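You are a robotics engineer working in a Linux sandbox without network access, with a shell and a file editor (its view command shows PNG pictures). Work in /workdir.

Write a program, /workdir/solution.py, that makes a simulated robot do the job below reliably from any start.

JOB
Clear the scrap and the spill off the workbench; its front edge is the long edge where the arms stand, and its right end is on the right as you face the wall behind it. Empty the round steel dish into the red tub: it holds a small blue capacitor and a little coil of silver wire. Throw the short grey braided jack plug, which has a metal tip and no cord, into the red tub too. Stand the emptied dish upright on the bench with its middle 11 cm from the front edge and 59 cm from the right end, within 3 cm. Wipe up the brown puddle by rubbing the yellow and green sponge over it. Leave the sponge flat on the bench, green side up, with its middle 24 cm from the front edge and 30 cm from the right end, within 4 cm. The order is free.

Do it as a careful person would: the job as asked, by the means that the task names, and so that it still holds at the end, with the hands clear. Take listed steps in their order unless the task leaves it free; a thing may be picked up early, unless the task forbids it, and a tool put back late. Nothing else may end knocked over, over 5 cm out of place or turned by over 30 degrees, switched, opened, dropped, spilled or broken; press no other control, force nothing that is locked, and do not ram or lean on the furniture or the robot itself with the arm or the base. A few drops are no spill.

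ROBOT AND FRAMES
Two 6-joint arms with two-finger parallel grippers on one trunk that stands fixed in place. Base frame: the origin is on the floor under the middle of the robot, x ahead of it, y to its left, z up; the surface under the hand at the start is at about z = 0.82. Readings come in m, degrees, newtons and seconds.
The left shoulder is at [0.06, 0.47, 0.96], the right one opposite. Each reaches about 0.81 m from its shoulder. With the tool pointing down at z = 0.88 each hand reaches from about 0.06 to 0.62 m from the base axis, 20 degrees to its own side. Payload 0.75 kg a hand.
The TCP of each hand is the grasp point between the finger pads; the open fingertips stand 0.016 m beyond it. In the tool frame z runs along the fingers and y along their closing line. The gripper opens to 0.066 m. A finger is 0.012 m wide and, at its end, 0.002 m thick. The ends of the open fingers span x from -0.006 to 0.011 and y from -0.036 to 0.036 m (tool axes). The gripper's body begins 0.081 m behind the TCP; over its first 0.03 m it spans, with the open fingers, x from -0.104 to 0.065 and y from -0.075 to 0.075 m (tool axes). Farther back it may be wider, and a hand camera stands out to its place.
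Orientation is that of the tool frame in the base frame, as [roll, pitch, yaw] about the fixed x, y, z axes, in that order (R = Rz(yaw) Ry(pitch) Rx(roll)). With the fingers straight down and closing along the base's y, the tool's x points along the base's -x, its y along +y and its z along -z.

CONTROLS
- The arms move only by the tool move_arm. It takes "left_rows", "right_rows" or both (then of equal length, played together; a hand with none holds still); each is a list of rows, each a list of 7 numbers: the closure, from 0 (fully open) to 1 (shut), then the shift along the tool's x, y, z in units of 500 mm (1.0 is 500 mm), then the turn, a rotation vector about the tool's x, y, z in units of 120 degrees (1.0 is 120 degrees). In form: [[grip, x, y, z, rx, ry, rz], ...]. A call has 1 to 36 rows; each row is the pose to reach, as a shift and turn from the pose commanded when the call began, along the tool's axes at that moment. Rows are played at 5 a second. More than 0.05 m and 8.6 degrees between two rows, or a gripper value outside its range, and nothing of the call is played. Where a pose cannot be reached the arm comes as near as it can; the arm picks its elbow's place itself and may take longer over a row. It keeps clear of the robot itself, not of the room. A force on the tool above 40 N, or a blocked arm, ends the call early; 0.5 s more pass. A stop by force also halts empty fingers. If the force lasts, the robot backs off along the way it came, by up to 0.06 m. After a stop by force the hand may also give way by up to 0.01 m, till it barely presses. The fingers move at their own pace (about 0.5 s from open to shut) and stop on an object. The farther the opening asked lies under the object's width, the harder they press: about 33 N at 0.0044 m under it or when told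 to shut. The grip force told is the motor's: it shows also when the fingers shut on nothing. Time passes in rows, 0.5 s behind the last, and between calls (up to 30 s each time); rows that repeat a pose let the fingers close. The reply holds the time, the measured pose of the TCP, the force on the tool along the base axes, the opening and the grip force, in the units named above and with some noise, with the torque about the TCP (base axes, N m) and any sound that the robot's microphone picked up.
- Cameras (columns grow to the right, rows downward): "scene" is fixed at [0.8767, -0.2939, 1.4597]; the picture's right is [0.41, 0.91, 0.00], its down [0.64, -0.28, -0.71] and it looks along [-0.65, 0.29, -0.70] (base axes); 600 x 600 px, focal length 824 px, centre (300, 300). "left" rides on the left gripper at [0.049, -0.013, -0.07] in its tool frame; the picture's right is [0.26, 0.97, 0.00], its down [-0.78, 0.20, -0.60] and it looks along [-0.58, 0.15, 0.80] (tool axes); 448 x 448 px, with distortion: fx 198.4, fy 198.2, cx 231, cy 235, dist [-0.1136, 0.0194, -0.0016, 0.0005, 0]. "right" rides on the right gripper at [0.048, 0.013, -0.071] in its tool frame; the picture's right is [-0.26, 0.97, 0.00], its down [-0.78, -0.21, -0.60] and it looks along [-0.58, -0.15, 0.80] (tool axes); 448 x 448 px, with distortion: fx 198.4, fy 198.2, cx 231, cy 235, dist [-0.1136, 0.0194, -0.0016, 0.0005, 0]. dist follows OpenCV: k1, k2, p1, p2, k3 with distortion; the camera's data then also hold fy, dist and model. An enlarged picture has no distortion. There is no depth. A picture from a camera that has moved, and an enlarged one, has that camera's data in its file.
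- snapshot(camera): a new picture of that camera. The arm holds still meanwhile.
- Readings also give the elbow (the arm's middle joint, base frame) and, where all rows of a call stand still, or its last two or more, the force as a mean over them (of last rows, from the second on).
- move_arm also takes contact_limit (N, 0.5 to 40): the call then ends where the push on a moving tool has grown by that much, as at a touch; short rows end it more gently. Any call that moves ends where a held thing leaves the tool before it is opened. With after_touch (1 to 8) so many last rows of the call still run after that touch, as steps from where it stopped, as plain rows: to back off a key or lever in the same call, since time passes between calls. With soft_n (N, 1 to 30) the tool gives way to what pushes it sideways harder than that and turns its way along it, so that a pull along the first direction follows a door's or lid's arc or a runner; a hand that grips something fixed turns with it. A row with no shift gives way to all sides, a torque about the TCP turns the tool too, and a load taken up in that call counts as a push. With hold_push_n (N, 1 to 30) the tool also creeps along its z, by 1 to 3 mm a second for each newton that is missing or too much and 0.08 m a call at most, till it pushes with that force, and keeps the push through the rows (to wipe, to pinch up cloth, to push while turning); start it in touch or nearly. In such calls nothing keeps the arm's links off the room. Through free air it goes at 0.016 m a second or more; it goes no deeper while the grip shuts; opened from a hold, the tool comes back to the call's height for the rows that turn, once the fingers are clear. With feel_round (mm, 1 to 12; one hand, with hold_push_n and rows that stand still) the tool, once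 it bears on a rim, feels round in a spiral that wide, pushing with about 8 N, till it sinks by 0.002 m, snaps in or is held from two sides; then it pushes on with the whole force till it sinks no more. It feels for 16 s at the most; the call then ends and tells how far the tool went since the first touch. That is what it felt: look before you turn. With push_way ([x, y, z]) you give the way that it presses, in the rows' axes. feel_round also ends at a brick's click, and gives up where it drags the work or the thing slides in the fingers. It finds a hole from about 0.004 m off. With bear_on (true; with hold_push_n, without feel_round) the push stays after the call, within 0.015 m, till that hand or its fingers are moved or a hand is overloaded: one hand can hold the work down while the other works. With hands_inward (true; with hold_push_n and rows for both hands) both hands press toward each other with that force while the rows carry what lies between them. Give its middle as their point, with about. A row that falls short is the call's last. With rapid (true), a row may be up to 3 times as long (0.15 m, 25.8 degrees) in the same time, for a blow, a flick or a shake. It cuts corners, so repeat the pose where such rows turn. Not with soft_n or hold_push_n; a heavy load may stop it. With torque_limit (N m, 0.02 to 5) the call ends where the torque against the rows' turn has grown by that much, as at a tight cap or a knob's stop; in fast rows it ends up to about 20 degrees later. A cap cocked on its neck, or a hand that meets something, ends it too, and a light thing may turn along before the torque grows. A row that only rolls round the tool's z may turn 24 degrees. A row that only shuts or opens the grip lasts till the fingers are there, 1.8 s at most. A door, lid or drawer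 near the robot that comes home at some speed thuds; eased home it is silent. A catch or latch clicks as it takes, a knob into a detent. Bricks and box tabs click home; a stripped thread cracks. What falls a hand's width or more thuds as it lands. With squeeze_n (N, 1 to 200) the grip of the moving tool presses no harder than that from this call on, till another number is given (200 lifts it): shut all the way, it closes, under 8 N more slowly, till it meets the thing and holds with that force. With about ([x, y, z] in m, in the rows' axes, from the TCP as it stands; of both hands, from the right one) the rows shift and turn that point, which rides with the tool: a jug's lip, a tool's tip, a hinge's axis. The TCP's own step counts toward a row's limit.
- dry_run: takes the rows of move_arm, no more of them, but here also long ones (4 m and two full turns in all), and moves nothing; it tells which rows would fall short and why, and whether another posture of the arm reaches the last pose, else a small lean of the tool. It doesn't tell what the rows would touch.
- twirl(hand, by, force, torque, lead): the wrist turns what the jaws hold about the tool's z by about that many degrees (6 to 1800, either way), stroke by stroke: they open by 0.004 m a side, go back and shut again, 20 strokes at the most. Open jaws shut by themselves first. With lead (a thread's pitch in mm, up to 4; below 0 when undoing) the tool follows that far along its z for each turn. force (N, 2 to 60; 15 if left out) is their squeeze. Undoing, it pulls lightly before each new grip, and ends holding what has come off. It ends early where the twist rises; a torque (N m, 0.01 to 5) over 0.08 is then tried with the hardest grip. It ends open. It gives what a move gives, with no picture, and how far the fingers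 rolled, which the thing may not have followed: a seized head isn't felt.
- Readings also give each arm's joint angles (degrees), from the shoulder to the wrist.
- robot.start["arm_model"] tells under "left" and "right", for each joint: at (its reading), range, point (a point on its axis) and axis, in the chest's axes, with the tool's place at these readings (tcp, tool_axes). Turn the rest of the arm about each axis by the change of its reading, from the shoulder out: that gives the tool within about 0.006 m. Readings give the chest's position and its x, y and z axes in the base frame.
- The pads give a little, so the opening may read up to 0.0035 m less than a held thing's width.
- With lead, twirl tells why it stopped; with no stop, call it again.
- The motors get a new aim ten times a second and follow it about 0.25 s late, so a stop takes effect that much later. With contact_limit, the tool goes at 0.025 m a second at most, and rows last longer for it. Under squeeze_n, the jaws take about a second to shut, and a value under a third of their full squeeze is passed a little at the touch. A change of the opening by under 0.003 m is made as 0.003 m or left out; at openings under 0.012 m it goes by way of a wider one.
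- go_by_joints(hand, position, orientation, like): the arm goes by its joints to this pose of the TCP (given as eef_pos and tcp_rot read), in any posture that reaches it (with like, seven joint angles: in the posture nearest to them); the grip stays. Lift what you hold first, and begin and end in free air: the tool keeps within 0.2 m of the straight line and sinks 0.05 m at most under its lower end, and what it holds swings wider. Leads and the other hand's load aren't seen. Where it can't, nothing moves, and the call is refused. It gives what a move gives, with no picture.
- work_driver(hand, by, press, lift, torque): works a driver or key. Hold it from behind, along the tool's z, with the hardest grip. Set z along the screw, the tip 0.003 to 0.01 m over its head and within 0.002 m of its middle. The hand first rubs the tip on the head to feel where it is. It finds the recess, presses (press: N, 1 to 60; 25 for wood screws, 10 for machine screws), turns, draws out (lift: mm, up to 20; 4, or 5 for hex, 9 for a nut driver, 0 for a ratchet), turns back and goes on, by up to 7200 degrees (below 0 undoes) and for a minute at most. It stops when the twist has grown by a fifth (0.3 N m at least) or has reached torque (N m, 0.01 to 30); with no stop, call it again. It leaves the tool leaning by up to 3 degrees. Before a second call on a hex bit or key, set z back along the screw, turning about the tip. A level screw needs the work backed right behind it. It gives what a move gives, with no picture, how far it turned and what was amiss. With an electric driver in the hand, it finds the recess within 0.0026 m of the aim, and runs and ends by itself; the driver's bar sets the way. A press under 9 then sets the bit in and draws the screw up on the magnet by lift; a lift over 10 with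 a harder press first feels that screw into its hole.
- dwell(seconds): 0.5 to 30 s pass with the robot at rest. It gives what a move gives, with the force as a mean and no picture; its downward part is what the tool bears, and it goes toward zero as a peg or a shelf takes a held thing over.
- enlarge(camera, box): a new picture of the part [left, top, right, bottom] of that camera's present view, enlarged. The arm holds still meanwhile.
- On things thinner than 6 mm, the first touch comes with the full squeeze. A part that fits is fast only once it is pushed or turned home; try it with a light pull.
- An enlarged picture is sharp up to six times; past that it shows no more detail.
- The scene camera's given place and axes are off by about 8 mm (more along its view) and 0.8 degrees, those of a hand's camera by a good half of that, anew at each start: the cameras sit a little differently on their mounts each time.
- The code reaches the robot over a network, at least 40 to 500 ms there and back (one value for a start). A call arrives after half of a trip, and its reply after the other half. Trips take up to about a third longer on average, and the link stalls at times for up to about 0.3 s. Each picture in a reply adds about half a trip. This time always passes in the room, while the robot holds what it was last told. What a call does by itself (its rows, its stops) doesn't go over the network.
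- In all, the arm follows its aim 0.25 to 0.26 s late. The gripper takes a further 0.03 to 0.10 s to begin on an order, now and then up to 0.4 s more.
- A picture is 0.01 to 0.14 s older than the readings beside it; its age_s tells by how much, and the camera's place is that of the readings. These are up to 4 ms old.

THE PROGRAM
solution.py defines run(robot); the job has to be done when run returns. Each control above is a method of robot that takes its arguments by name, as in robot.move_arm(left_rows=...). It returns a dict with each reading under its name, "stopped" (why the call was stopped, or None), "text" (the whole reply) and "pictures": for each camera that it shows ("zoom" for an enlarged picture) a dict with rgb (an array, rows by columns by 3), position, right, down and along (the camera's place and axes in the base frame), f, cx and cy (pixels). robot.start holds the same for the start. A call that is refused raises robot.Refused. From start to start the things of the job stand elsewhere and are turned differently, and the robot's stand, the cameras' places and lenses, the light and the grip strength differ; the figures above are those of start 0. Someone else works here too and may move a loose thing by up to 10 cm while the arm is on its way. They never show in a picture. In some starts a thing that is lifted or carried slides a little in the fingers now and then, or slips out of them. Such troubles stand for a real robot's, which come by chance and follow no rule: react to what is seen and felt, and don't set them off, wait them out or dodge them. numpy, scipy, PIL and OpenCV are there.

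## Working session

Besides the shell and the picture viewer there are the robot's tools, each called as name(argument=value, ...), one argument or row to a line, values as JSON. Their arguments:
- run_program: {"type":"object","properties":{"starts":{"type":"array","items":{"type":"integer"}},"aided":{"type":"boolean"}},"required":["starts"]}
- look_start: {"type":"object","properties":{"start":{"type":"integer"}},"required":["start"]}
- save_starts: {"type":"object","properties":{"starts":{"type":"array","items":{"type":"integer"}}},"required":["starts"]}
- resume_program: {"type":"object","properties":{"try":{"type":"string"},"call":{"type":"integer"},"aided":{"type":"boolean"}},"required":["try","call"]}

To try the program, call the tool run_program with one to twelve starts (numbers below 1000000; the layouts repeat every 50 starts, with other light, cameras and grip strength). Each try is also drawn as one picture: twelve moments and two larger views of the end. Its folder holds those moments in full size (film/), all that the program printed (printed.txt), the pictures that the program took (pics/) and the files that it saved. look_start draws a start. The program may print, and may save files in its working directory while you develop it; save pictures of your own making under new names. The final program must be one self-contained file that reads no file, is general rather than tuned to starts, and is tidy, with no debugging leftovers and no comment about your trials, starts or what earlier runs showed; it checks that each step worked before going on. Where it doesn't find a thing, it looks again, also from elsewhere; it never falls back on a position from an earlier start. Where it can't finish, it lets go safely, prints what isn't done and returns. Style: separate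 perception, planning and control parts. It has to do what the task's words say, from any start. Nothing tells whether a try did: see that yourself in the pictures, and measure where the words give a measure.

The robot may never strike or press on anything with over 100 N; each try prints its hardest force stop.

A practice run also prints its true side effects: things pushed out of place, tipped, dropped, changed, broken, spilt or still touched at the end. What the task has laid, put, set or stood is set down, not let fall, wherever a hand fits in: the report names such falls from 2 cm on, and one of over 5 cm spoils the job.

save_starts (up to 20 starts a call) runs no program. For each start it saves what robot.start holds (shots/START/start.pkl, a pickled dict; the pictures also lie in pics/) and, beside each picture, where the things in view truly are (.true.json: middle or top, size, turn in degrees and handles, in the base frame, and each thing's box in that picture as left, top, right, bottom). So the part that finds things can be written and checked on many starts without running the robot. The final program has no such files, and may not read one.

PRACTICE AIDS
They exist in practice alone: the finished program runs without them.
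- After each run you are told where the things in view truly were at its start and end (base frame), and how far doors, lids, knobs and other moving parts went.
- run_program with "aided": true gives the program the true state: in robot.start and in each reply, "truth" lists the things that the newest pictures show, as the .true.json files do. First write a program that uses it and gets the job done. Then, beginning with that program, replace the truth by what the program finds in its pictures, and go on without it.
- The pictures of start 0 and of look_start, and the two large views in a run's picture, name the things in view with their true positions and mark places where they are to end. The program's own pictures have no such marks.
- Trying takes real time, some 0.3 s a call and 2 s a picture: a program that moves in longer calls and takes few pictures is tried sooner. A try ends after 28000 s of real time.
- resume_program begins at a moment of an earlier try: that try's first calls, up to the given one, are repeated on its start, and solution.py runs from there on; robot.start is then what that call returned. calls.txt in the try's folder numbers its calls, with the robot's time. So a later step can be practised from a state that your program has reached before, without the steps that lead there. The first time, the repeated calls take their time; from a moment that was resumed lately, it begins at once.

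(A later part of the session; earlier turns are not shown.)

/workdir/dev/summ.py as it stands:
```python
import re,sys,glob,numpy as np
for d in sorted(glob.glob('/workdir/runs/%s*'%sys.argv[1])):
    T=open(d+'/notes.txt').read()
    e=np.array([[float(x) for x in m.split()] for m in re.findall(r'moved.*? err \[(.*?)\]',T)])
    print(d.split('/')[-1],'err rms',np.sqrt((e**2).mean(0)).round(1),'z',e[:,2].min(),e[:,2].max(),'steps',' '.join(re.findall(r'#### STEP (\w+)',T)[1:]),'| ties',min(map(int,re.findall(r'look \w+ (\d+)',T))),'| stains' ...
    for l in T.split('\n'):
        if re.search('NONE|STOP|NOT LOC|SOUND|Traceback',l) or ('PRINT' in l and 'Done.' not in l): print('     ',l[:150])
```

run_program(
  starts=[1,7,13,21,22,23,24,25,26,27,28,29],
  aided=true,
)

```text
start 1: the program ran to its end; ended at 340 s after 136 calls; force stops 0; side effects: none; picture: runs/016_start1/film.png
truly, at the start (base frame, m): blue capacitor middle [0.497, -0.074, 0.83], turned -90.0 degrees; red battery recycling tub middle [0.475, 0.138, 0.847], turned -165.0 degrees; tinned wire coil middle [0.465, -0.08, 0.827], turned -90.0 degrees; braided jack plug middle [0.418, 0.22, 0.824], turned 21.0 degrees; steel dish middle [0.48, -0.08, 0.834], turned -90.0 degrees; workbench front strip top [0.365, 0.4, 0.82], turned -90.0 degrees; sponge middle [0.316, -0.168, 0.836]; microfibre cloth middle [0.368, -0.332, 0.823], its own corners [[0.275, -0.234, 0.823], [0.269, -0.42, 0.823], [0.455, -0.427, 0.823], [0.461, -0.241, 0.823]], 100% lying open; bench cleaner bottle trigger middle [0.55, -0.389, 1.0], turned to -0.0 degrees (shut 0.0, open 20.0); green filter board middle [0.6, -0.03, 0.826], turned -82.0 degrees; bench cleaner bottle middle [0.55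, -0.42, 0.932], turned -90.0 degrees; flux pen's cap middle [0.642, -0.181, 0.826], turned 0.0 degrees; flux pen middle [0.642, -0.133, 0.826], turned 0.0 degrees; flux brush middle [0.581, -0.32, 0.828], turned -10.0 degrees; soldering iron middle [0.736, -0.2, 0.9], turned 0.0 degrees
truly, at the end (base frame, m): blue capacitor middle [0.502, 0.168, 0.828], turned -101.0 degrees; red battery recycling tub middle [0.475, 0.138, 0.847], turned -165.0 degrees; tinned wire coil middle [0.451, 0.105, 0.825], turned 137.0 degrees; braided jack plug middle [0.489, 0.139, 0.826], turned -67.0 degrees; steel dish middle [0.35, 0.098, 0.834], turned -50.0 degrees; workbench front strip top [0.365, 0.4, 0.82], turned -90.0 degrees; sponge middle [0.484, -0.19, 0.836]; bench cleaner bottle trigger middle [0.55, -0.389, 1.0], turned to -0.0 degrees (shut 0.0, open 20.0); microfibre cloth middle [0.368, -0.332, 0.823], its own corners [[0.275, -0.234, 0.823], [0.269, -0.42, 0.823], [0.455, -0.427, 0.823], [0.461, -0.241, 0.823]], 100% lying open; bench cleaner bottle middle [0.55, -0.42, 0.932], turned -90.0 degrees; white battery wire middle [0.582, 0.366, 0.842]; black battery wire middle [0.584, 0.366, 0.843]; open radio middle [0.61, 0.456, 0.845], turned -90.0 degrees; battery pack middle [0.605, 0.293, 0.829], turned -89.0 degrees; flux brush middle [0.581, -0.32, 0.828], turned -10.0 degrees
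truly, parts that move: bench cleaner bottle trigger turns from 0 (shut) to 20 (open) degrees: -0 at the start, -0 to -0 on the way, -0 at the end
Done.

start 7: the program ran to its end; ended at 314 s after 132 calls; force stops 0; side effects: none; picture: runs/016_start7/film.png
truly, at the start (base frame, m): blue capacitor middle [0.497, -0.074, 0.83], turned -90.0 degrees; red battery recycling tub middle [0.472, 0.095, 0.847], turned -109.0 degrees; tinned wire coil middle [0.465, -0.08, 0.827], turned -90.0 degrees; braided jack plug middle [0.367, 0.172, 0.824], turned 85.0 degrees; steel dish middle [0.48, -0.08, 0.834], turned -90.0 degrees; workbench front strip top [0.365, 0.4, 0.82], turned -90.0 degrees; sponge middle [0.283, -0.163, 0.836]; microfibre cloth middle [0.368, -0.332, 0.823], its own corners [[0.275, -0.234, 0.823], [0.269, -0.42, 0.823], [0.455, -0.427, 0.823], [0.461, -0.241, 0.823]], 100% lying open; green filter board middle [0.6, -0.03, 0.826], turned -82.0 degrees; battery pack middle [0.605, 0.293, 0.829], turned -89.0 degrees; back cover middle [0.61, 0.284, 0.824], turned -89.0 degrees; small hex driver middle [0.693, 0.128, 0.826], turned -154.0 degrees; precision screwdriver middle [0.685, 0.184, 0.825], turned -131.0 degrees
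truly, at the end (base frame, m): blue capacitor middle [0.512, 0.098, 0.838], turned -147.0 degrees; red battery recycling tub middle [0.472, 0.095, 0.847], turned -109.0 degrees; tinned wire coil middle [0.488, 0.107, 0.825], turned -131.0 degrees; braided jack plug middle [0.486, 0.089, 0.826], turned 177.0 degrees; steel dish middle [0.346, 0.096, 0.834], turned -32.0 degrees; workbench front strip top [0.365, 0.4, 0.82], turned -90.0 degrees; sponge middle [0.478, -0.19, 0.836]; bench cleaner bottle trigger middle [0.55, -0.389, 1.0], turned to -0.0 degrees (shut 0.0, open 20.0); microfibre cloth middle [0.368, -0.332, 0.823], its own corners [[0.275, -0.234, 0.823], [0.269, -0.42, 0.823], [0.455, -0.427, 0.823], [0.461, -0.241, 0.823]], 100% lying open; bench cleaner bottle middle [0.55, -0.42, 0.932], turned -90.0 degrees; white battery wire middle [0.582, 0.366, 0.842]; black battery wire middle [0.584, 0.366, 0.843]; open radio middle [0.61, 0.456, 0.845], turned -90.0 degrees; battery pack middle [0.605, 0.293, 0.829], turned -89.0 degrees; flux brush middle [0.581, -0.32, 0.828], turned -10.0 degrees
truly, parts that move: bench cleaner bottle trigger turns from 0 (shut) to 20 (open) degrees: -0 at the start, -0 to -0 on the way, -0 at the end
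Done.

start 13: the program ran to its end; ended at 330 s after 135 calls; force stops 0; side effects: none; picture: runs/016_start13/film.png
truly, at the start (base frame, m): blue capacitor middle [0.497, -0.024, 0.83], turned -90.0 degrees; red battery recycling tub middle [0.478, 0.078, 0.847], turned -6.0 degrees; tinned wire coil middle [0.465, -0.03, 0.827], turned -90.0 degrees; braided jack plug middle [0.344, 0.286, 0.824], turned 115.0 degrees; steel dish middle [0.48, -0.03, 0.834], turned -90.0 degrees; workbench front strip top [0.365, 0.45, 0.82], turned -90.0 degrees; sponge middle [0.302, -0.122, 0.836]; microfibre cloth middle [0.368, -0.282, 0.823], its own corners [[0.275, -0.184, 0.823], [0.269, -0.37, 0.823], [0.455, -0.377, 0.823], [0.461, -0.191, 0.823]], 100% lying open; green filter board middle [0.6, 0.02, 0.826], turned -82.0 degrees; bench cleaner bottle middle [0.55, -0.37, 0.932], turned -90.0 degrees; flux brush middle [0.581, -0.27, 0.828], turned -10.0 degrees; flux pen's cap middle [0.642, -0.131, 0.826], turned 0.0 degrees; flux pen middle [0.642, -0.083, 0.826], turned 0.0 degrees
truly, at the end (base frame, m): blue capacitor middle [0.512, 0.075, 0.828], turned -92.0 degrees; red battery recycling tub middle [0.478, 0.079, 0.847], turned -5.0 degrees; tinned wire coil middle [0.447, 0.062, 0.825], turned -23.0 degrees; braided jack plug middle [0.483, 0.069, 0.826], turned 168.0 degrees; steel dish middle [0.348, 0.148, 0.834], turned -57.0 degrees; workbench front strip top [0.365, 0.45, 0.82], turned -90.0 degrees; sponge middle [0.479, -0.139, 0.836]; bench cleaner bottle trigger middle [0.55, -0.339, 1.0], turned to -0.0 degrees (shut 0.0, open 20.0); microfibre cloth middle [0.368, -0.282, 0.823], its own corners [[0.275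, -0.184, 0.823], [0.269, -0.37, 0.823], [0.455, -0.377, 0.823], [0.461, -0.191, 0.823]], 100% lying open; bench cleaner bottle middle [0.55, -0.37, 0.932], turned -90.0 degrees; open radio middle [0.61, 0.506, 0.845], turned -90.0 degrees; battery pack middle [0.605, 0.343, 0.829], turned -89.0 degrees; back cover middle [0.61, 0.334, 0.824], turned -89.0 degrees
truly, parts that move: bench cleaner bottle trigger turns from 0 (shut) to 20 (open) degrees: -0 at the start, -0 to -0 on the way, -0 at the end
Done.

start 21: the program ran to its end; ended at 343 s after 130 calls; force stops 0; side effects: none; picture: runs/016_start21/film.png
truly, at the start (base frame, m): blue capacitor middle [0.497, -0.074, 0.83], turned -90.0 degrees; red battery recycling tub middle [0.469, 0.05, 0.847], turned 70.0 degrees; tinned wire coil middle [0.465, -0.08, 0.827], turned -90.0 degrees; braided jack plug middle [0.35, 0.227, 0.824], turned -136.0 degrees; steel dish middle [0.48, -0.08, 0.834], turned -90.0 degrees; workbench front strip top [0.365, 0.4, 0.82], turned -90.0 degrees; sponge middle [0.338, -0.169, 0.836]; microfibre cloth middle [0.368, -0.332, 0.823], its own corners [[0.275, -0.234, 0.823], [0.269, -0.42, 0.823], [0.455, -0.427, 0.823], [0.461, -0.241, 0.823]], 100% lying open; battery pack middle [0.605, 0.293, 0.829], turned -89.0 degrees; back cover middle [0.61, 0.284, 0.824], turned -89.0 degrees; green filter board middle [0.6, -0.03, 0.826], turned -82.0 degrees; small hex driver middle [0.693, 0.128, 0.826], turned -154.0 degrees; precision screwdriver middle [0.685, 0.184, 0.825], turned -131.0 degrees
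truly, at the end (base frame, m): blue capacitor middle [0.453, 0.023, 0.828], turned 7.0 degrees; red battery recycling tub middle [0.469, 0.051, 0.847], turned 70.0 degrees; tinned wire coil middle [0.457, 0.074, 0.825], turned 147.0 degrees; braided jack plug middle [0.467, 0.049, 0.826], turned 144.0 degrees; steel dish middle [0.351, 0.098, 0.834], turned -36.0 degrees; sponge middle [0.48, -0.188, 0.836]; bench cleaner bottle trigger middle [0.55, -0.389, 1.0], turned to -0.0 degrees (shut 0.0, open 20.0); microfibre cloth middle [0.368, -0.332, 0.823], its own corners [[0.275, -0.234, 0.823], [0.269, -0.42, 0.823], [0.455, -0.427, 0.823], [0.461, -0.241, 0.823]], 100% lying open; bench cleaner bottle middle [0.55, -0.42, 0.932], turned -90.0 degrees; black battery wire middle [0.584, 0.366, 0.843]; open radio middle [0.61, 0.456, 0.845], turned -90.0 degrees; flux brush middle [0.581, -0.32, 0.828], turned -10.0 degrees; battery pack middle [0.605, 0.293, 0.829], turned -89.0 degrees
truly, parts that move: bench cleaner bottle trigger turns from 0 (shut) to 20 (open) degrees: -0 at the start, -0 to -0 on the way, -0 at the end
Done.

start 22: the program ran to its end; ended at 360 s after 134 calls; force stops 0; side effects: none; picture: runs/016_start22/film.png
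truly, at the start (base frame, m): blue capacitor middle [0.447, -0.124, 0.83], turned -90.0 degrees; red battery recycling tub middle [0.423, -0.03, 0.847], turned 179.0 degrees; tinned wire coil middle [0.415, -0.13, 0.827], turned -90.0 degrees; braided jack plug middle [0.409, 0.182, 0.824], turned 11.0 degrees; steel dish middle [0.43, -0.13, 0.834], turned -90.0 degrees; workbench front strip top [0.315, 0.35, 0.82], turned -90.0 degrees; sponge middle [0.353, -0.241, 0.836]; bench cleaner bottle trigger middle [0.5, -0.439, 1.0], turned to -0.0 degrees (shut 0.0, open 20.0); microfibre cloth middle [0.318, -0.382, 0.823], its own corners [[0.225, -0.284, 0.823], [0.219, -0.47, 0.823], [0.405, -0.477, 0.823], [0.411, -0.291, 0.823]], 100% lying open; bench cleaner bottle middle [0.5, -0.47, 0.932], turned -90.0 degrees; green filter board middle [0.55, -0.08, 0.826], turned -82.0 degrees; flux pen's cap middle [0.592, -0.231, 0.826], turned 0.0 degrees; flux pen middle [0.592, -0.183, 0.826], turned 0.0 degrees; flux brush middle [0.531, -0.37, 0.828], turned -10.0 degrees; soldering iron middle [0.686, -0.25, 0.9], turned 0.0 degrees; small hex driver middle [0.643, 0.078, 0.826], turned -154.0 degrees
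truly, at the end (base frame, m): blue capacitor middle [0.447, -0.002, 0.828], turned -55.0 degrees; red battery recycling tub middle [0.423, -0.03, 0.847], turned 179.0 degrees; tinned wire coil middle [0.452, -0.044, 0.825], turned 114.0 degrees; braided jack plug middle [0.427, -0.049, 0.826], turned -49.0 degrees; steel dish middle [0.3, 0.048, 0.834], turned -88.0 degrees; sponge middle [0.431, -0.241, 0.836]; bench cleaner bottle trigger middle [0.5, -0.439, 1.0], turned to -0.0 degrees (shut 0.0, open 20.0); microfibre cloth middle [0.318, -0.382, 0.823], its own corners [[0.225, -0.284, 0.823], [0.219, -0.47, 0.823], [0.405, -0.477, 0.823], [0.411, -0.291, 0.823]], 100% lying open; bench cleaner bottle middle [0.5, -0.47, 0.932], turned -90.0 degrees; flux brush middle [0.531, -0.37, 0.828], turned -10.0 degrees
truly, parts that move: bench cleaner bottle trigger turns from 0 (shut) to 20 (open) degrees: -0 at the start, -0 to -0 on the way, -0 at the end
Done.

start 23: the program ran to its end; ended at 372 s after 134 calls; force stops 0; side effects: none; picture: runs/016_start23/film.png
truly, at the start (base frame, m): blue capacitor middle [0.547, -0.124, 0.83], turned -90.0 degrees; red battery recycling tub middle [0.532, -0.014, 0.847], turned -148.0 degrees; tinned wire coil middle [0.515, -0.13, 0.827], turned -90.0 degrees; braided jack plug middle [0.458, 0.218, 0.824], turned -50.0 degrees; steel dish middle [0.53, -0.13, 0.834], turned -90.0 degrees; workbench front strip top [0.415, 0.35, 0.82], turned -90.0 degrees; sponge middle [0.328, -0.188, 0.836]; microfibre cloth middle [0.418, -0.382, 0.823], its own corners [[0.325, -0.284, 0.823], [0.319, -0.47, 0.823], [0.505, -0.477, 0.823], [0.511, -0.291, 0.823]], 100% lying open
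truly, at the end (base frame, m): blue capacitor middle [0.532, -0.015, 0.828], turned -37.0 degrees; red battery recycling tub middle [0.532, -0.013, 0.847], turned -148.0 degrees; tinned wire coil middle [0.554, -0.024, 0.825], turned -137.0 degrees; braided jack plug middle [0.531, -0.04, 0.826], turned -30.0 degrees; steel dish middle [0.399, 0.051, 0.834], turned -110.0 degrees; workbench front strip top [0.415, 0.35, 0.82], turned -90.0 degrees; sponge middle [0.528, -0.239, 0.836]; microfibre cloth middle [0.418, -0.382, 0.823], its own corners [[0.325, -0.284, 0.823], [0.319, -0.47, 0.823], [0.505, -0.477, 0.823], [0.511, -0.291, 0.823]], 100% lying open; bench cleaner bottle trigger middle [0.6, -0.439, 1.0], turned to -0.0 degrees (shut 0.0, open 20.0); bench cleaner bottle middle [0.6, -0.47, 0.932], turned -90.0 degrees; battery plug middle [0.627, 0.324, 0.849], turned -90.0 degrees
truly, parts that move: bench cleaner bottle trigger turns from 0 (shut) to 20 (open) degrees: -0 at the start, -0 to -0 on the way, -0 at the end
Done.

start 24: the program ran to its end; ended at 440 s after 192 calls; force stops 2, the hardest at 40 N; side effects: none; picture: runs/016_start24/film.png
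truly, at the start (base frame, m): blue capacitor middle [0.547, -0.024, 0.83], turned -90.0 degrees; red battery recycling tub middle [0.53, 0.157, 0.847], turned -57.0 degrees; tinned wire coil middle [0.515, -0.03, 0.827], turned -90.0 degrees; braided jack plug middle [0.367, 0.203, 0.824], turned -146.0 degrees; steel dish middle [0.53, -0.03, 0.834], turned -90.0 degrees; workbench front strip top [0.415, 0.45, 0.82], turned -90.0 degrees; sponge middle [0.499, -0.133, 0.836]; bench cleaner bottle middle [0.6, -0.37, 0.932], turned -90.0 degrees
truly, at the end (base frame, m): red battery recycling tub middle [0.53, 0.158, 0.847], turned -57.0 degrees; steel dish middle [0.4, 0.146, 0.834], turned -38.0 degrees; workbench front strip top [0.415, 0.45, 0.82], turned -90.0 degrees; sponge middle [0.53, -0.136, 0.836]; microfibre cloth middle [0.418, -0.282, 0.823], its own corners [[0.325, -0.185, 0.823], [0.319, -0.37, 0.823], [0.505, -0.377, 0.823], [0.511, -0.191, 0.823]], 100% lying open; bench cleaner bottle trigger middle [0.6, -0.339, 1.0], turned to -0.0 degrees (shut 0.0, open 20.0); bench cleaner bottle middle [0.6, -0.37, 0.932], turned -90.0 degrees
truly, parts that move: bench cleaner bottle trigger turns from 0 (shut) to 20 (open) degrees: -0 at the start, -0 to -0 on the way, -0 at the end
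empty_dish: the dish doesn't come down to the bench
Done.

start 25: the program ran to its end; ended at 369 s after 138 calls; force stops 1, the hardest at 49 N; side effects: none; picture: runs/016_start25/film.png
truly, at the start (base frame, m): blue capacitor middle [0.497, -0.074, 0.83], turned -90.0 degrees; red battery recycling tub middle [0.482, 0.034, 0.847], turned 173.0 degrees; tinned wire coil middle [0.465, -0.08, 0.827], turned -90.0 degrees; braided jack plug middle [0.402, 0.272, 0.824], turned 33.0 degrees; steel dish middle [0.48, -0.08, 0.834], turned -90.0 degrees; workbench front strip top [0.365, 0.4, 0.82], turned -90.0 degrees; sponge middle [0.347, -0.164, 0.836]; microfibre cloth middle [0.368, -0.332, 0.823], its own corners [[0.275, -0.235, 0.823], [0.269, -0.42, 0.823], [0.455, -0.427, 0.823], [0.461, -0.241, 0.823]], 100% lying open; green filter board middle [0.6, -0.03, 0.826], turned -82.0 degrees
truly, at the end (base frame, m): blue capacitor middle [0.478, 0.017, 0.838], turned 83.0 degrees; red battery recycling tub middle [0.482, 0.034, 0.847], turned 173.0 degrees; tinned wire coil middle [0.476, 0.058, 0.825], turned 16.0 degrees; braided jack plug middle [0.51, 0.029, 0.826], turned -61.0 degrees; steel dish middle [0.351, 0.099, 0.834], turned -74.0 degrees; workbench front strip top [0.365, 0.4, 0.82], turned -90.0 degrees; sponge middle [0.481, -0.187, 0.836]; bench cleaner bottle trigger middle [0.55, -0.389, 1.0], turned to -0.0 degrees (shut 0.0, open 20.0); microfibre cloth middle [0.368, -0.332, 0.823], its own corners [[0.275, -0.235, 0.823], [0.269, -0.42, 0.823], [0.455, -0.427, 0.823], [0.461, -0.241, 0.823]], 100% lying open; bench cleaner bottle middle [0.55, -0.42, 0.932], turned -90.0 degrees; white battery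 wire middle [0.582, 0.366, 0.842]; black battery wire middle [0.584, 0.366, 0.843]; open radio middle [0.61, 0.456, 0.845], turned -90.0 degrees; battery pack middle [0.606, 0.292, 0.829], turned -89.0 degrees; flux brush middle [0.581, -0.32, 0.828], turned -10.0 degrees
truly, parts that move: bench cleaner bottle trigger turns from 0 (shut) to 20 (open) degrees: -0 at the start, -0 to -0 on the way, -0 at the end
Done.

start 26: the program ran to its end; ended at 370 s after 134 calls; force stops 0; side effects: none; picture: runs/016_start26/film.png
truly, at the start (base frame, m): blue capacitor middle [0.497, -0.074, 0.83], turned -90.0 degrees; red battery recycling tub middle [0.478, 0.068, 0.847], turned 68.0 degrees; tinned wire coil middle [0.465, -0.08, 0.827], turned -90.0 degrees; braided jack plug middle [0.404, 0.303, 0.824], turned 7.0 degrees; steel dish middle [0.48, -0.08, 0.834], turned -90.0 degrees; workbench front strip top [0.365, 0.4, 0.82], turned -90.0 degrees; sponge middle [0.3, -0.171, 0.836]; microfibre cloth middle [0.368, -0.332, 0.823], its own corners [[0.275, -0.234, 0.823], [0.269, -0.42, 0.823], [0.455, -0.427, 0.823], [0.461, -0.241, 0.823]], 100% lying open; green filter board middle [0.6, -0.03, 0.826], turned -82.0 degrees; bench cleaner bottle middle [0.55, -0.42, 0.932], turned -90.0 degrees; flux pen middle [0.642, -0.133, 0.826], turned 0.0 degrees; flux pen's cap middle [0.642, -0.181, 0.826], turned 0.0 degrees; flux brush middle [0.581, -0.32, 0.828], turned -10.0 degrees; soldering iron middle [0.736, -0.2, 0.9], turned 0.0 degrees
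truly, at the end (base frame, m): blue capacitor middle [0.486, 0.034, 0.828], turned 101.0 degrees; red battery recycling tub middle [0.478, 0.068, 0.847], turned 68.0 degrees; tinned wire coil middle [0.515, 0.072, 0.825], turned 100.0 degrees; braided jack plug middle [0.49, 0.059, 0.826], turned -26.0 degrees; steel dish middle [0.348, 0.098, 0.834], turned -50.0 degrees; sponge middle [0.482, -0.19, 0.836]; bench cleaner bottle trigger middle [0.55, -0.389, 1.0], turned to -0.0 degrees (shut 0.0, open 20.0); microfibre cloth middle [0.368, -0.332, 0.823], its own corners [[0.275, -0.234, 0.823], [0.269, -0.42, 0.823], [0.455, -0.427, 0.823], [0.461, -0.241, 0.823]], 100% lying open; bench cleaner bottle middle [0.55, -0.42, 0.932], turned -90.0 degrees; white battery wire middle [0.582, 0.366, 0.842]; black battery wire middle [0.584, 0.366, 0.843]; open radio middle [0.61, 0.456, 0.845], turned -90.0 degrees; flux brush middle [0.581, -0.32, 0.828], turned -10.0 degrees; battery pack middle [0.605, 0.293, 0.829], turned -89.0 degrees
truly, parts that move: bench cleaner bottle trigger turns from 0 (shut) to 20 (open) degrees: -0 at the start, -0 to -0 on the way, -0 at the end
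Done.

start 27: the program ran to its end; ended at 331 s after 130 calls; force stops 0; side effects: none; picture: runs/016_start27/film.png
truly, at the start (base frame, m): blue capacitor middle [0.497, -0.024, 0.83], turned -90.0 degrees; red battery recycling tub middle [0.467, 0.121, 0.847], turned 29.0 degrees; tinned wire coil middle [0.465, -0.03, 0.827], turned -90.0 degrees; braided jack plug middle [0.407, 0.329, 0.824], turned 143.0 degrees; steel dish middle [0.48, -0.03, 0.834], turned -90.0 degrees; workbench front strip top [0.365, 0.45, 0.82], turned -90.0 degrees; sponge middle [0.3, -0.12, 0.836]; bench cleaner bottle middle [0.55, -0.37, 0.932], turned -90.0 degrees
truly, at the end (base frame, m): blue capacitor middle [0.467, 0.145, 0.828], turned 59.0 degrees; red battery recycling tub middle [0.467, 0.121, 0.847], turned 29.0 degrees; tinned wire coil middle [0.469, 0.085, 0.825], turned -139.0 degrees; braided jack plug middle [0.488, 0.127, 0.826], turned 168.0 degrees; steel dish middle [0.348, 0.148, 0.834], turned -57.0 degrees; workbench front strip top [0.365, 0.45, 0.82], turned -90.0 degrees; sponge middle [0.48, -0.141, 0.836]; bench cleaner bottle trigger middle [0.55, -0.339, 1.0], turned to -0.0 degrees (shut 0.0, open 20.0); microfibre cloth middle [0.368, -0.282, 0.823], its own corners [[0.275, -0.184, 0.823], [0.269, -0.37, 0.823], [0.455, -0.377, 0.823], [0.461, -0.191, 0.823]], 100% lying open; bench cleaner bottle middle [0.55, -0.37, 0.932], turned -90.0 degrees; open radio middle [0.61, 0.506, 0.845], turned -90.0 degrees; battery pack middle [0.605, 0.343, 0.829], turned -89.0 degrees; back cover middle [0.61, 0.334, 0.824], turned -89.0 degrees
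truly, parts that move: bench cleaner bottle trigger turns from 0 (shut) to 20 (open) degrees: -0 at the start, -0 to -0 on the way, -0 at the end
Done.

start 28: the program ran to its end; ended at 381 s after 136 calls; force stops 0; side effects: none; picture: runs/016_start28/film.png
truly, at the start (base frame, m): blue capacitor middle [0.447, -0.074, 0.83], turned -90.0 degrees; red battery recycling tub middle [0.425, 0.056, 0.847], turned -95.0 degrees; tinned wire coil middle [0.415, -0.08, 0.827], turned -90.0 degrees; braided jack plug middle [0.32, 0.274, 0.824], turned 82.0 degrees; steel dish middle [0.43, -0.08, 0.834], turned -90.0 degrees; workbench front strip top [0.315, 0.4, 0.82], turned -90.0 degrees; sponge middle [0.334, -0.176, 0.836]; microfibre cloth middle [0.318, -0.332, 0.823], its own corners [[0.225, -0.234, 0.823], [0.219, -0.42, 0.823], [0.405, -0.427, 0.823], [0.411, -0.241, 0.823]], 100% lying open; green filter board middle [0.55, -0.03, 0.826], turned -82.0 degrees; flux pen middle [0.592, -0.133, 0.826], turned 0.0 degrees; flux pen's cap middle [0.592, -0.181, 0.826], turned 0.0 degrees; bench cleaner bottle middle [0.5, -0.42, 0.932], turned -90.0 degrees; flux brush middle [0.531, -0.32, 0.828], turned -10.0 degrees; soldering iron middle [0.686, -0.2, 0.9], turned 0.0 degrees; solder reel middle [0.678, -0.117, 0.834], turned -90.0 degrees; soldering iron's cord middle [0.692, -0.217, 0.845]
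truly, at the end (base frame, m): blue capacitor middle [0.413, 0.043, 0.828], turned 47.0 degrees; red battery recycling tub middle [0.425, 0.056, 0.847], turned -95.0 degrees; tinned wire coil middle [0.396, 0.042, 0.829], turned 61.0 degrees; braided jack plug middle [0.425, 0.063, 0.826], turned 136.0 degrees; steel dish middle [0.302, 0.1, 0.834], turned 26.0 degrees; sponge middle [0.425, -0.189, 0.836]; bench cleaner bottle trigger middle [0.5, -0.389, 1.0], turned to -0.0 degrees (shut 0.0, open 20.0); microfibre cloth middle [0.318, -0.332, 0.823], its own corners [[0.225, -0.234, 0.823], [0.219, -0.42, 0.823], [0.405, -0.427, 0.823], [0.411, -0.241, 0.823]], 100% lying open; bench cleaner bottle middle [0.5, -0.42, 0.932], turned -90.0 degrees; black battery wire middle [0.534, 0.366, 0.843]; open radio middle [0.56, 0.456, 0.845], turned -90.0 degrees; battery pack middle [0.555, 0.293, 0.829], turned -89.0 degrees; flux brush middle [0.531, -0.32, 0.828], turned -10.0 degrees; back cover middle [0.56, 0.284, 0.824], turned -89.0 degrees; silicone work mat middle [0.618, 0.392, 0.822], turned -87.0 degrees
truly, parts that move: bench cleaner bottle trigger turns from 0 (shut) to 20 (open) degrees: -0 at the start, -0 to -0 on the way, -0 at the end
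Done.

start 29: the program ran to its end; ended at 320 s after 132 calls; force stops 0; side effects: none; picture: runs/016_start29/film.png
truly, at the start (base frame, m): blue capacitor middle [0.497, -0.074, 0.83], turned -90.0 degrees; red battery recycling tub middle [0.48, 0.065, 0.847], turned -143.0 degrees; tinned wire coil middle [0.465, -0.08, 0.827], turned -90.0 degrees; braided jack plug middle [0.348, 0.284, 0.824], turned -79.0 degrees; steel dish middle [0.48, -0.08, 0.834], turned -90.0 degrees; workbench front strip top [0.365, 0.4, 0.82], turned -90.0 degrees; sponge middle [0.281, -0.158, 0.836]; microfibre cloth middle [0.368, -0.332, 0.823], its own corners [[0.275, -0.234, 0.823], [0.269, -0.42, 0.823], [0.455, -0.427, 0.823], [0.461, -0.241, 0.823]], 100% lying open; battery pack middle [0.605, 0.293, 0.829], turned -89.0 degrees; back cover middle [0.61, 0.284, 0.824], turned -89.0 degrees; green filter board middle [0.6, -0.03, 0.826], turned -82.0 degrees; small hex driver middle [0.693, 0.128, 0.826], turned -154.0 degrees; precision screwdriver middle [0.685, 0.184, 0.825], turned -131.0 degrees
truly, at the end (base frame, m): blue capacitor middle [0.465, 0.081, 0.828], turned -27.0 degrees; red battery recycling tub middle [0.48, 0.065, 0.847], turned -144.0 degrees; tinned wire coil middle [0.489, 0.095, 0.825], turned 175.0 degrees; braided jack plug middle [0.464, 0.035, 0.826], turned -56.0 degrees; steel dish middle [0.35, 0.1, 0.834], turned -30.0 degrees; sponge middle [0.481, -0.187, 0.836]; bench cleaner bottle trigger middle [0.55, -0.389, 1.0], turned to -0.0 degrees (shut 0.0, open 20.0); microfibre cloth middle [0.368, -0.332, 0.823], its own corners [[0.275, -0.234, 0.823], [0.269, -0.42, 0.823], [0.455, -0.427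, 0.823], [0.461, -0.241, 0.823]], 100% lying open; bench cleaner bottle middle [0.55, -0.42, 0.932], turned -90.0 degrees; white battery wire middle [0.582, 0.366, 0.842]; black battery wire middle [0.584, 0.366, 0.843]; open radio middle [0.61, 0.456, 0.845], turned -90.0 degrees; flux brush middle [0.581, -0.32, 0.828], turned -10.0 degrees; battery pack middle [0.605, 0.293, 0.829], turned -89.0 degrees
truly, parts that move: bench cleaner bottle trigger turns from 0 (shut) to 20 (open) degrees: -0 at the start, -0 to -0 on the way, -0 at the end
Done.
```

```bash
cd /workdir; ls; ls runs | tail -30; wc -l src/*.py; cat dev/build.sh; python dev/summ.py 016
```

```text
dev
pics
runs
shots
solution.py
src
start0
013_start8
013_start9
014_start1
014_start13
014_start22
014_start7
015_start0
015_start10
015_start11
015_start12
015_start15
015_start16
015_start17
015_start18
015_start19
015_start20
015_start3
015_start4
016_start1
016_start13
016_start21
016_start22
016_start23
016_start24
016_start25
016_start26
016_start27
016_start28
016_start29
016_start7
  159 src/00_head.py
  355 src/10_see.py
  257 src/15_things.py
  405 src/20_plan.py
  180 src/30_control.py
  428 src/40_job.py
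 1784 total
cd /workdir; if [ "$1" = final ]; then cat src/*.py > solution.py; else cat src/*.py dev/rec.py dev/tail.py $1 > solution.py; fi; python -B -c "import solution"; rm -rf __pycache__
016_start1 err rms [1.4 1.3 2.4] z -7.3 7.5 steps throw_plug empty_dish wipe | ties 22 | stains ['6878', '6895', '0']
       61 146.1   look left NOT LOCATED Pose([ 0.4463 -0.0924  0.8427] yaw -67.7 tilt 41.5) [-0.  -2.5 -1.1] [ 0.  -3.  -1.4]
       67 159.9 find tub NONE true [[0.475, 0.138, 0.847], -166, 0]
      109 259.7 STOP stopped in row 3 (right hand): the held thing left the tool; the commanded pose is now the measured one
016_start13 err rms [1.5 1.7 2.9] z -8.2 7.5 steps throw_plug empty_dish wipe | ties 32 | stains ['6669', '6685', '0']
       67 153.7 find tub NONE true [[0.478, 0.078, 0.847], -6, 0]
       77 177.5   look left NOT LOCATED Pose([0.5105 0.105  0.9681] yaw -254.2 tilt 106.3) [1.7 3.2 2.4] [-0.9  2.1  0. ]
      110 257.6 STOP stopped in row 2 (right hand): the held thing left the tool; the commanded pose is now the measured one
016_start21 err rms [1.1 1.5 2. ] z -7.0 7.0 steps throw_plug empty_dish wipe | ties 32 | stains ['6800', '6877', '0']
       59 152.1   look left NOT LOCATED Pose([ 0.4467 -0.092   0.8478] yaw -67.5 tilt 41.9) [6.5 6.8 2.4] [-2.9  1.8  2.2]
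       65 165.2 find tub NONE true [[0.469, 0.05, 0.847], 70, 0]
      106 268.8 STOP stopped in row 5 (right hand): the held thing left the tool; the commanded pose is now the measured one
016_start22 err rms [1.5 1.7 1.6] z -4.6 6.0 steps throw_plug empty_dish wipe | ties 29 | stains ['6336', '6708', '0']
       68 173.1 find tub NONE true [[0.423, -0.03, 0.847], 179, 0]
      109 282.5 STOP stopped in row 5 (right hand): the held thing left the tool; the commanded pose is now the measured one
016_start23 err rms [1.5 1.9 2.8] z -9.5 5.2 steps throw_plug empty_dish wipe | ties 49 | stains ['6912', '6983', '0']
       61 157.2   look right NOT LOCATED Pose([ 0.4963 -0.1219  0.8467] yaw 75.2 tilt 41.9) [-6.5  4.6 -9.7] [-3.7 -4.4  3.9]
       67 172.8 find tub NONE true [[0.532, -0.014, 0.847], -148, 0]
      110 295.1 STOP stopped in row 3 (right hand): the held thing left the tool; the commanded pose is now the measured one
016_start24 err rms [1.3 1.7 4.6] z -9.8 18.2 steps throw_plug empty_dish gather_capacitor gather_coil stand_dish wipe | ties 30 | stains ['6302', '6972', '6973', '6980', '6973', '0']
       68 156.4 find tub NONE true [[0.53, 0.157, 0.847], -57, 0]
       81 189.8   look left NOT LOCATED Pose([0.5006 0.0749 0.9416] yaw -3.1 tilt 41.5) [16.7 17.4 12.7] [-2.4 -0.2  3.8]
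       83 196.0   look left NOT LOCATED Pose([0.3868 0.1155 0.8675] yaw -18.4 tilt 40.1) [16.7 17.4 12.7] [-2.4 -0.2  3.8]
       86 202.0 STOP stopped in row 4 (left hand): the force on the tool passed its limit at 40 N (the readings are from after the stop); the commanded pose
       86 202.0 PRINT empty_dish: the dish doesn't come down to the bench
       88 203.3   look left NOT LOCATED Pose([0.39   0.1083 0.8866] yaw -18.2 tilt 44.4) [16.7 17.4 12.7] [-2.4 -0.2  3.8]
       90 205.9   look left NOT LOCATED Pose([0.384  0.1135 0.8673] yaw -17.1 tilt 40.1) [16.7 17.4 12.7] [-2.4 -0.2  3.8]
       93 211.7 STOP stopped in row 4 (left hand): the force on the tool passed its limit at 40 N (the readings are from after the stop); the commanded pose
       95 213.1   look left NOT LOCATED Pose([0.3897 0.1072 0.8861] yaw -16.7 tilt 41.3) [16.7 17.4 12.7] [-2.4 -0.2  3.8]
      167 369.2   look right NOT LOCATED Pose([ 0.5026 -0.1411  0.8433] yaw 23.1 tilt 23.8) [ 1.1  0.9 -1. ] [-1.6 -0.9  1.8]
      168 371.3 STOP stopped in row 2 (right hand): the held thing left the tool; the commanded pose is now the measured one
      173 383.6   look right NOT LOCATED Pose([ 0.4304 -0.0397  0.8596] yaw 45.0 tilt 23.9) [ 1.1  0.9 -1. ] [-1.6 -0.9  1.8]
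      180 410.2   look right NOT LOCATED Pose([ 0.4315 -0.0451  0.8529] yaw 44.9 tilt 22.9) [ 1.1  0.9 -1. ] [-1.6 -0.9  1.8]
016_start25 err rms [1.2 1.1 2.3] z -4.8 5.5 steps throw_plug empty_dish wipe | ties 23 | stains ['4611', '4910', '0']
       29  75.0 STOP stopped in row 1 (left hand): the force on the tool passed its limit at 49 N (the readings are from after the stop); the commanded pose
       69 172.2 find tub NONE true [[0.482, 0.034, 0.847], 173, 0]
016_start26 err rms [1.2 1.2 2.7] z -10.2 8.9 steps throw_plug empty_dish wipe | ties 32 | stains ['6817', '6821', '0']
       69 177.8 find tub NONE true [[0.478, 0.068, 0.847], 68, 0]
       78 205.0 SOUND [heard: thud]
      117 327.4 STOP stopped in row 12 (right hand): the held thing left the tool; the commanded pose is now the measured one
016_start27 err rms [1.3 1.5 2.5] z -9.1 7.0 steps throw_plug empty_dish wipe | ties 27 | stains ['6789', '6795', '0']
       64 159.6 find tub NONE true [[0.467, 0.121, 0.847], 29, 0]
      104 258.1 STOP stopped in row 2 (right hand): the held thing left the tool; the commanded pose is now the measured one
016_start28 err rms [1.2 1.4 2.4] z -6.5 6.1 steps throw_plug empty_dish wipe | ties 43 | stains ['6395', '6889', '0']
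      110 298.5 STOP stopped in row 3 (right hand): the held thing left the tool; the commanded pose is now the measured one
      116 316.9 STOP stopped in row 7 (right hand): the held thing left the tool; the commanded pose is now the measured one
016_start29 err rms [2.2 1.6 2.2] z -6.3 8.4 steps throw_plug empty_dish wipe | ties 50 | stains ['6582', '6605', '0']
       61 141.5   look left NOT LOCATED Pose([ 0.443  -0.0897  0.8443] yaw -74.9 tilt 41.8) [ -4.4  -2.1 -14. ] [ 3.6 -1.3 -1.6]
       67 153.5 find tub NONE true [[0.48, 0.065, 0.847], -143, 0]
       77 176.4   look left NOT LOCATED Pose([0.521  0.0756 0.9598] yaw 86.1 tilt 94.9) [ -8.3  -7.3 -13. ] [ 3.7 -0.  -2.5]
      107 249.1 STOP stopped in row 1 (right hand): the held thing left the tool; the commanded pose is now the measured one
016_start7 err rms [1.5 2.1 2.7] z -7.8 9.6 steps throw_plug empty_dish wipe | ties 44 | stains ['6823', '6854', '0']
       60 136.4   look left NOT LOCATED Pose([ 0.4469 -0.0894  0.8435] yaw -67.6 tilt 41.9) [ 4.8  6.1 -2.4] [-0.4  0.3 -0.5]
       67 150.1 find tub NONE true [[0.472, 0.095, 0.847], -109, 0]
       77 172.4   look left NOT LOCATED Pose([0.5062 0.1142 0.9581] yaw -266.8 tilt 102.1) [5.5 4.4 4.7] [-1.6 -0.8  0.4]
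      107 242.6 STOP stopped in row 2 (right hand): the held thing left the tool; the commanded pose is now the measured one
```

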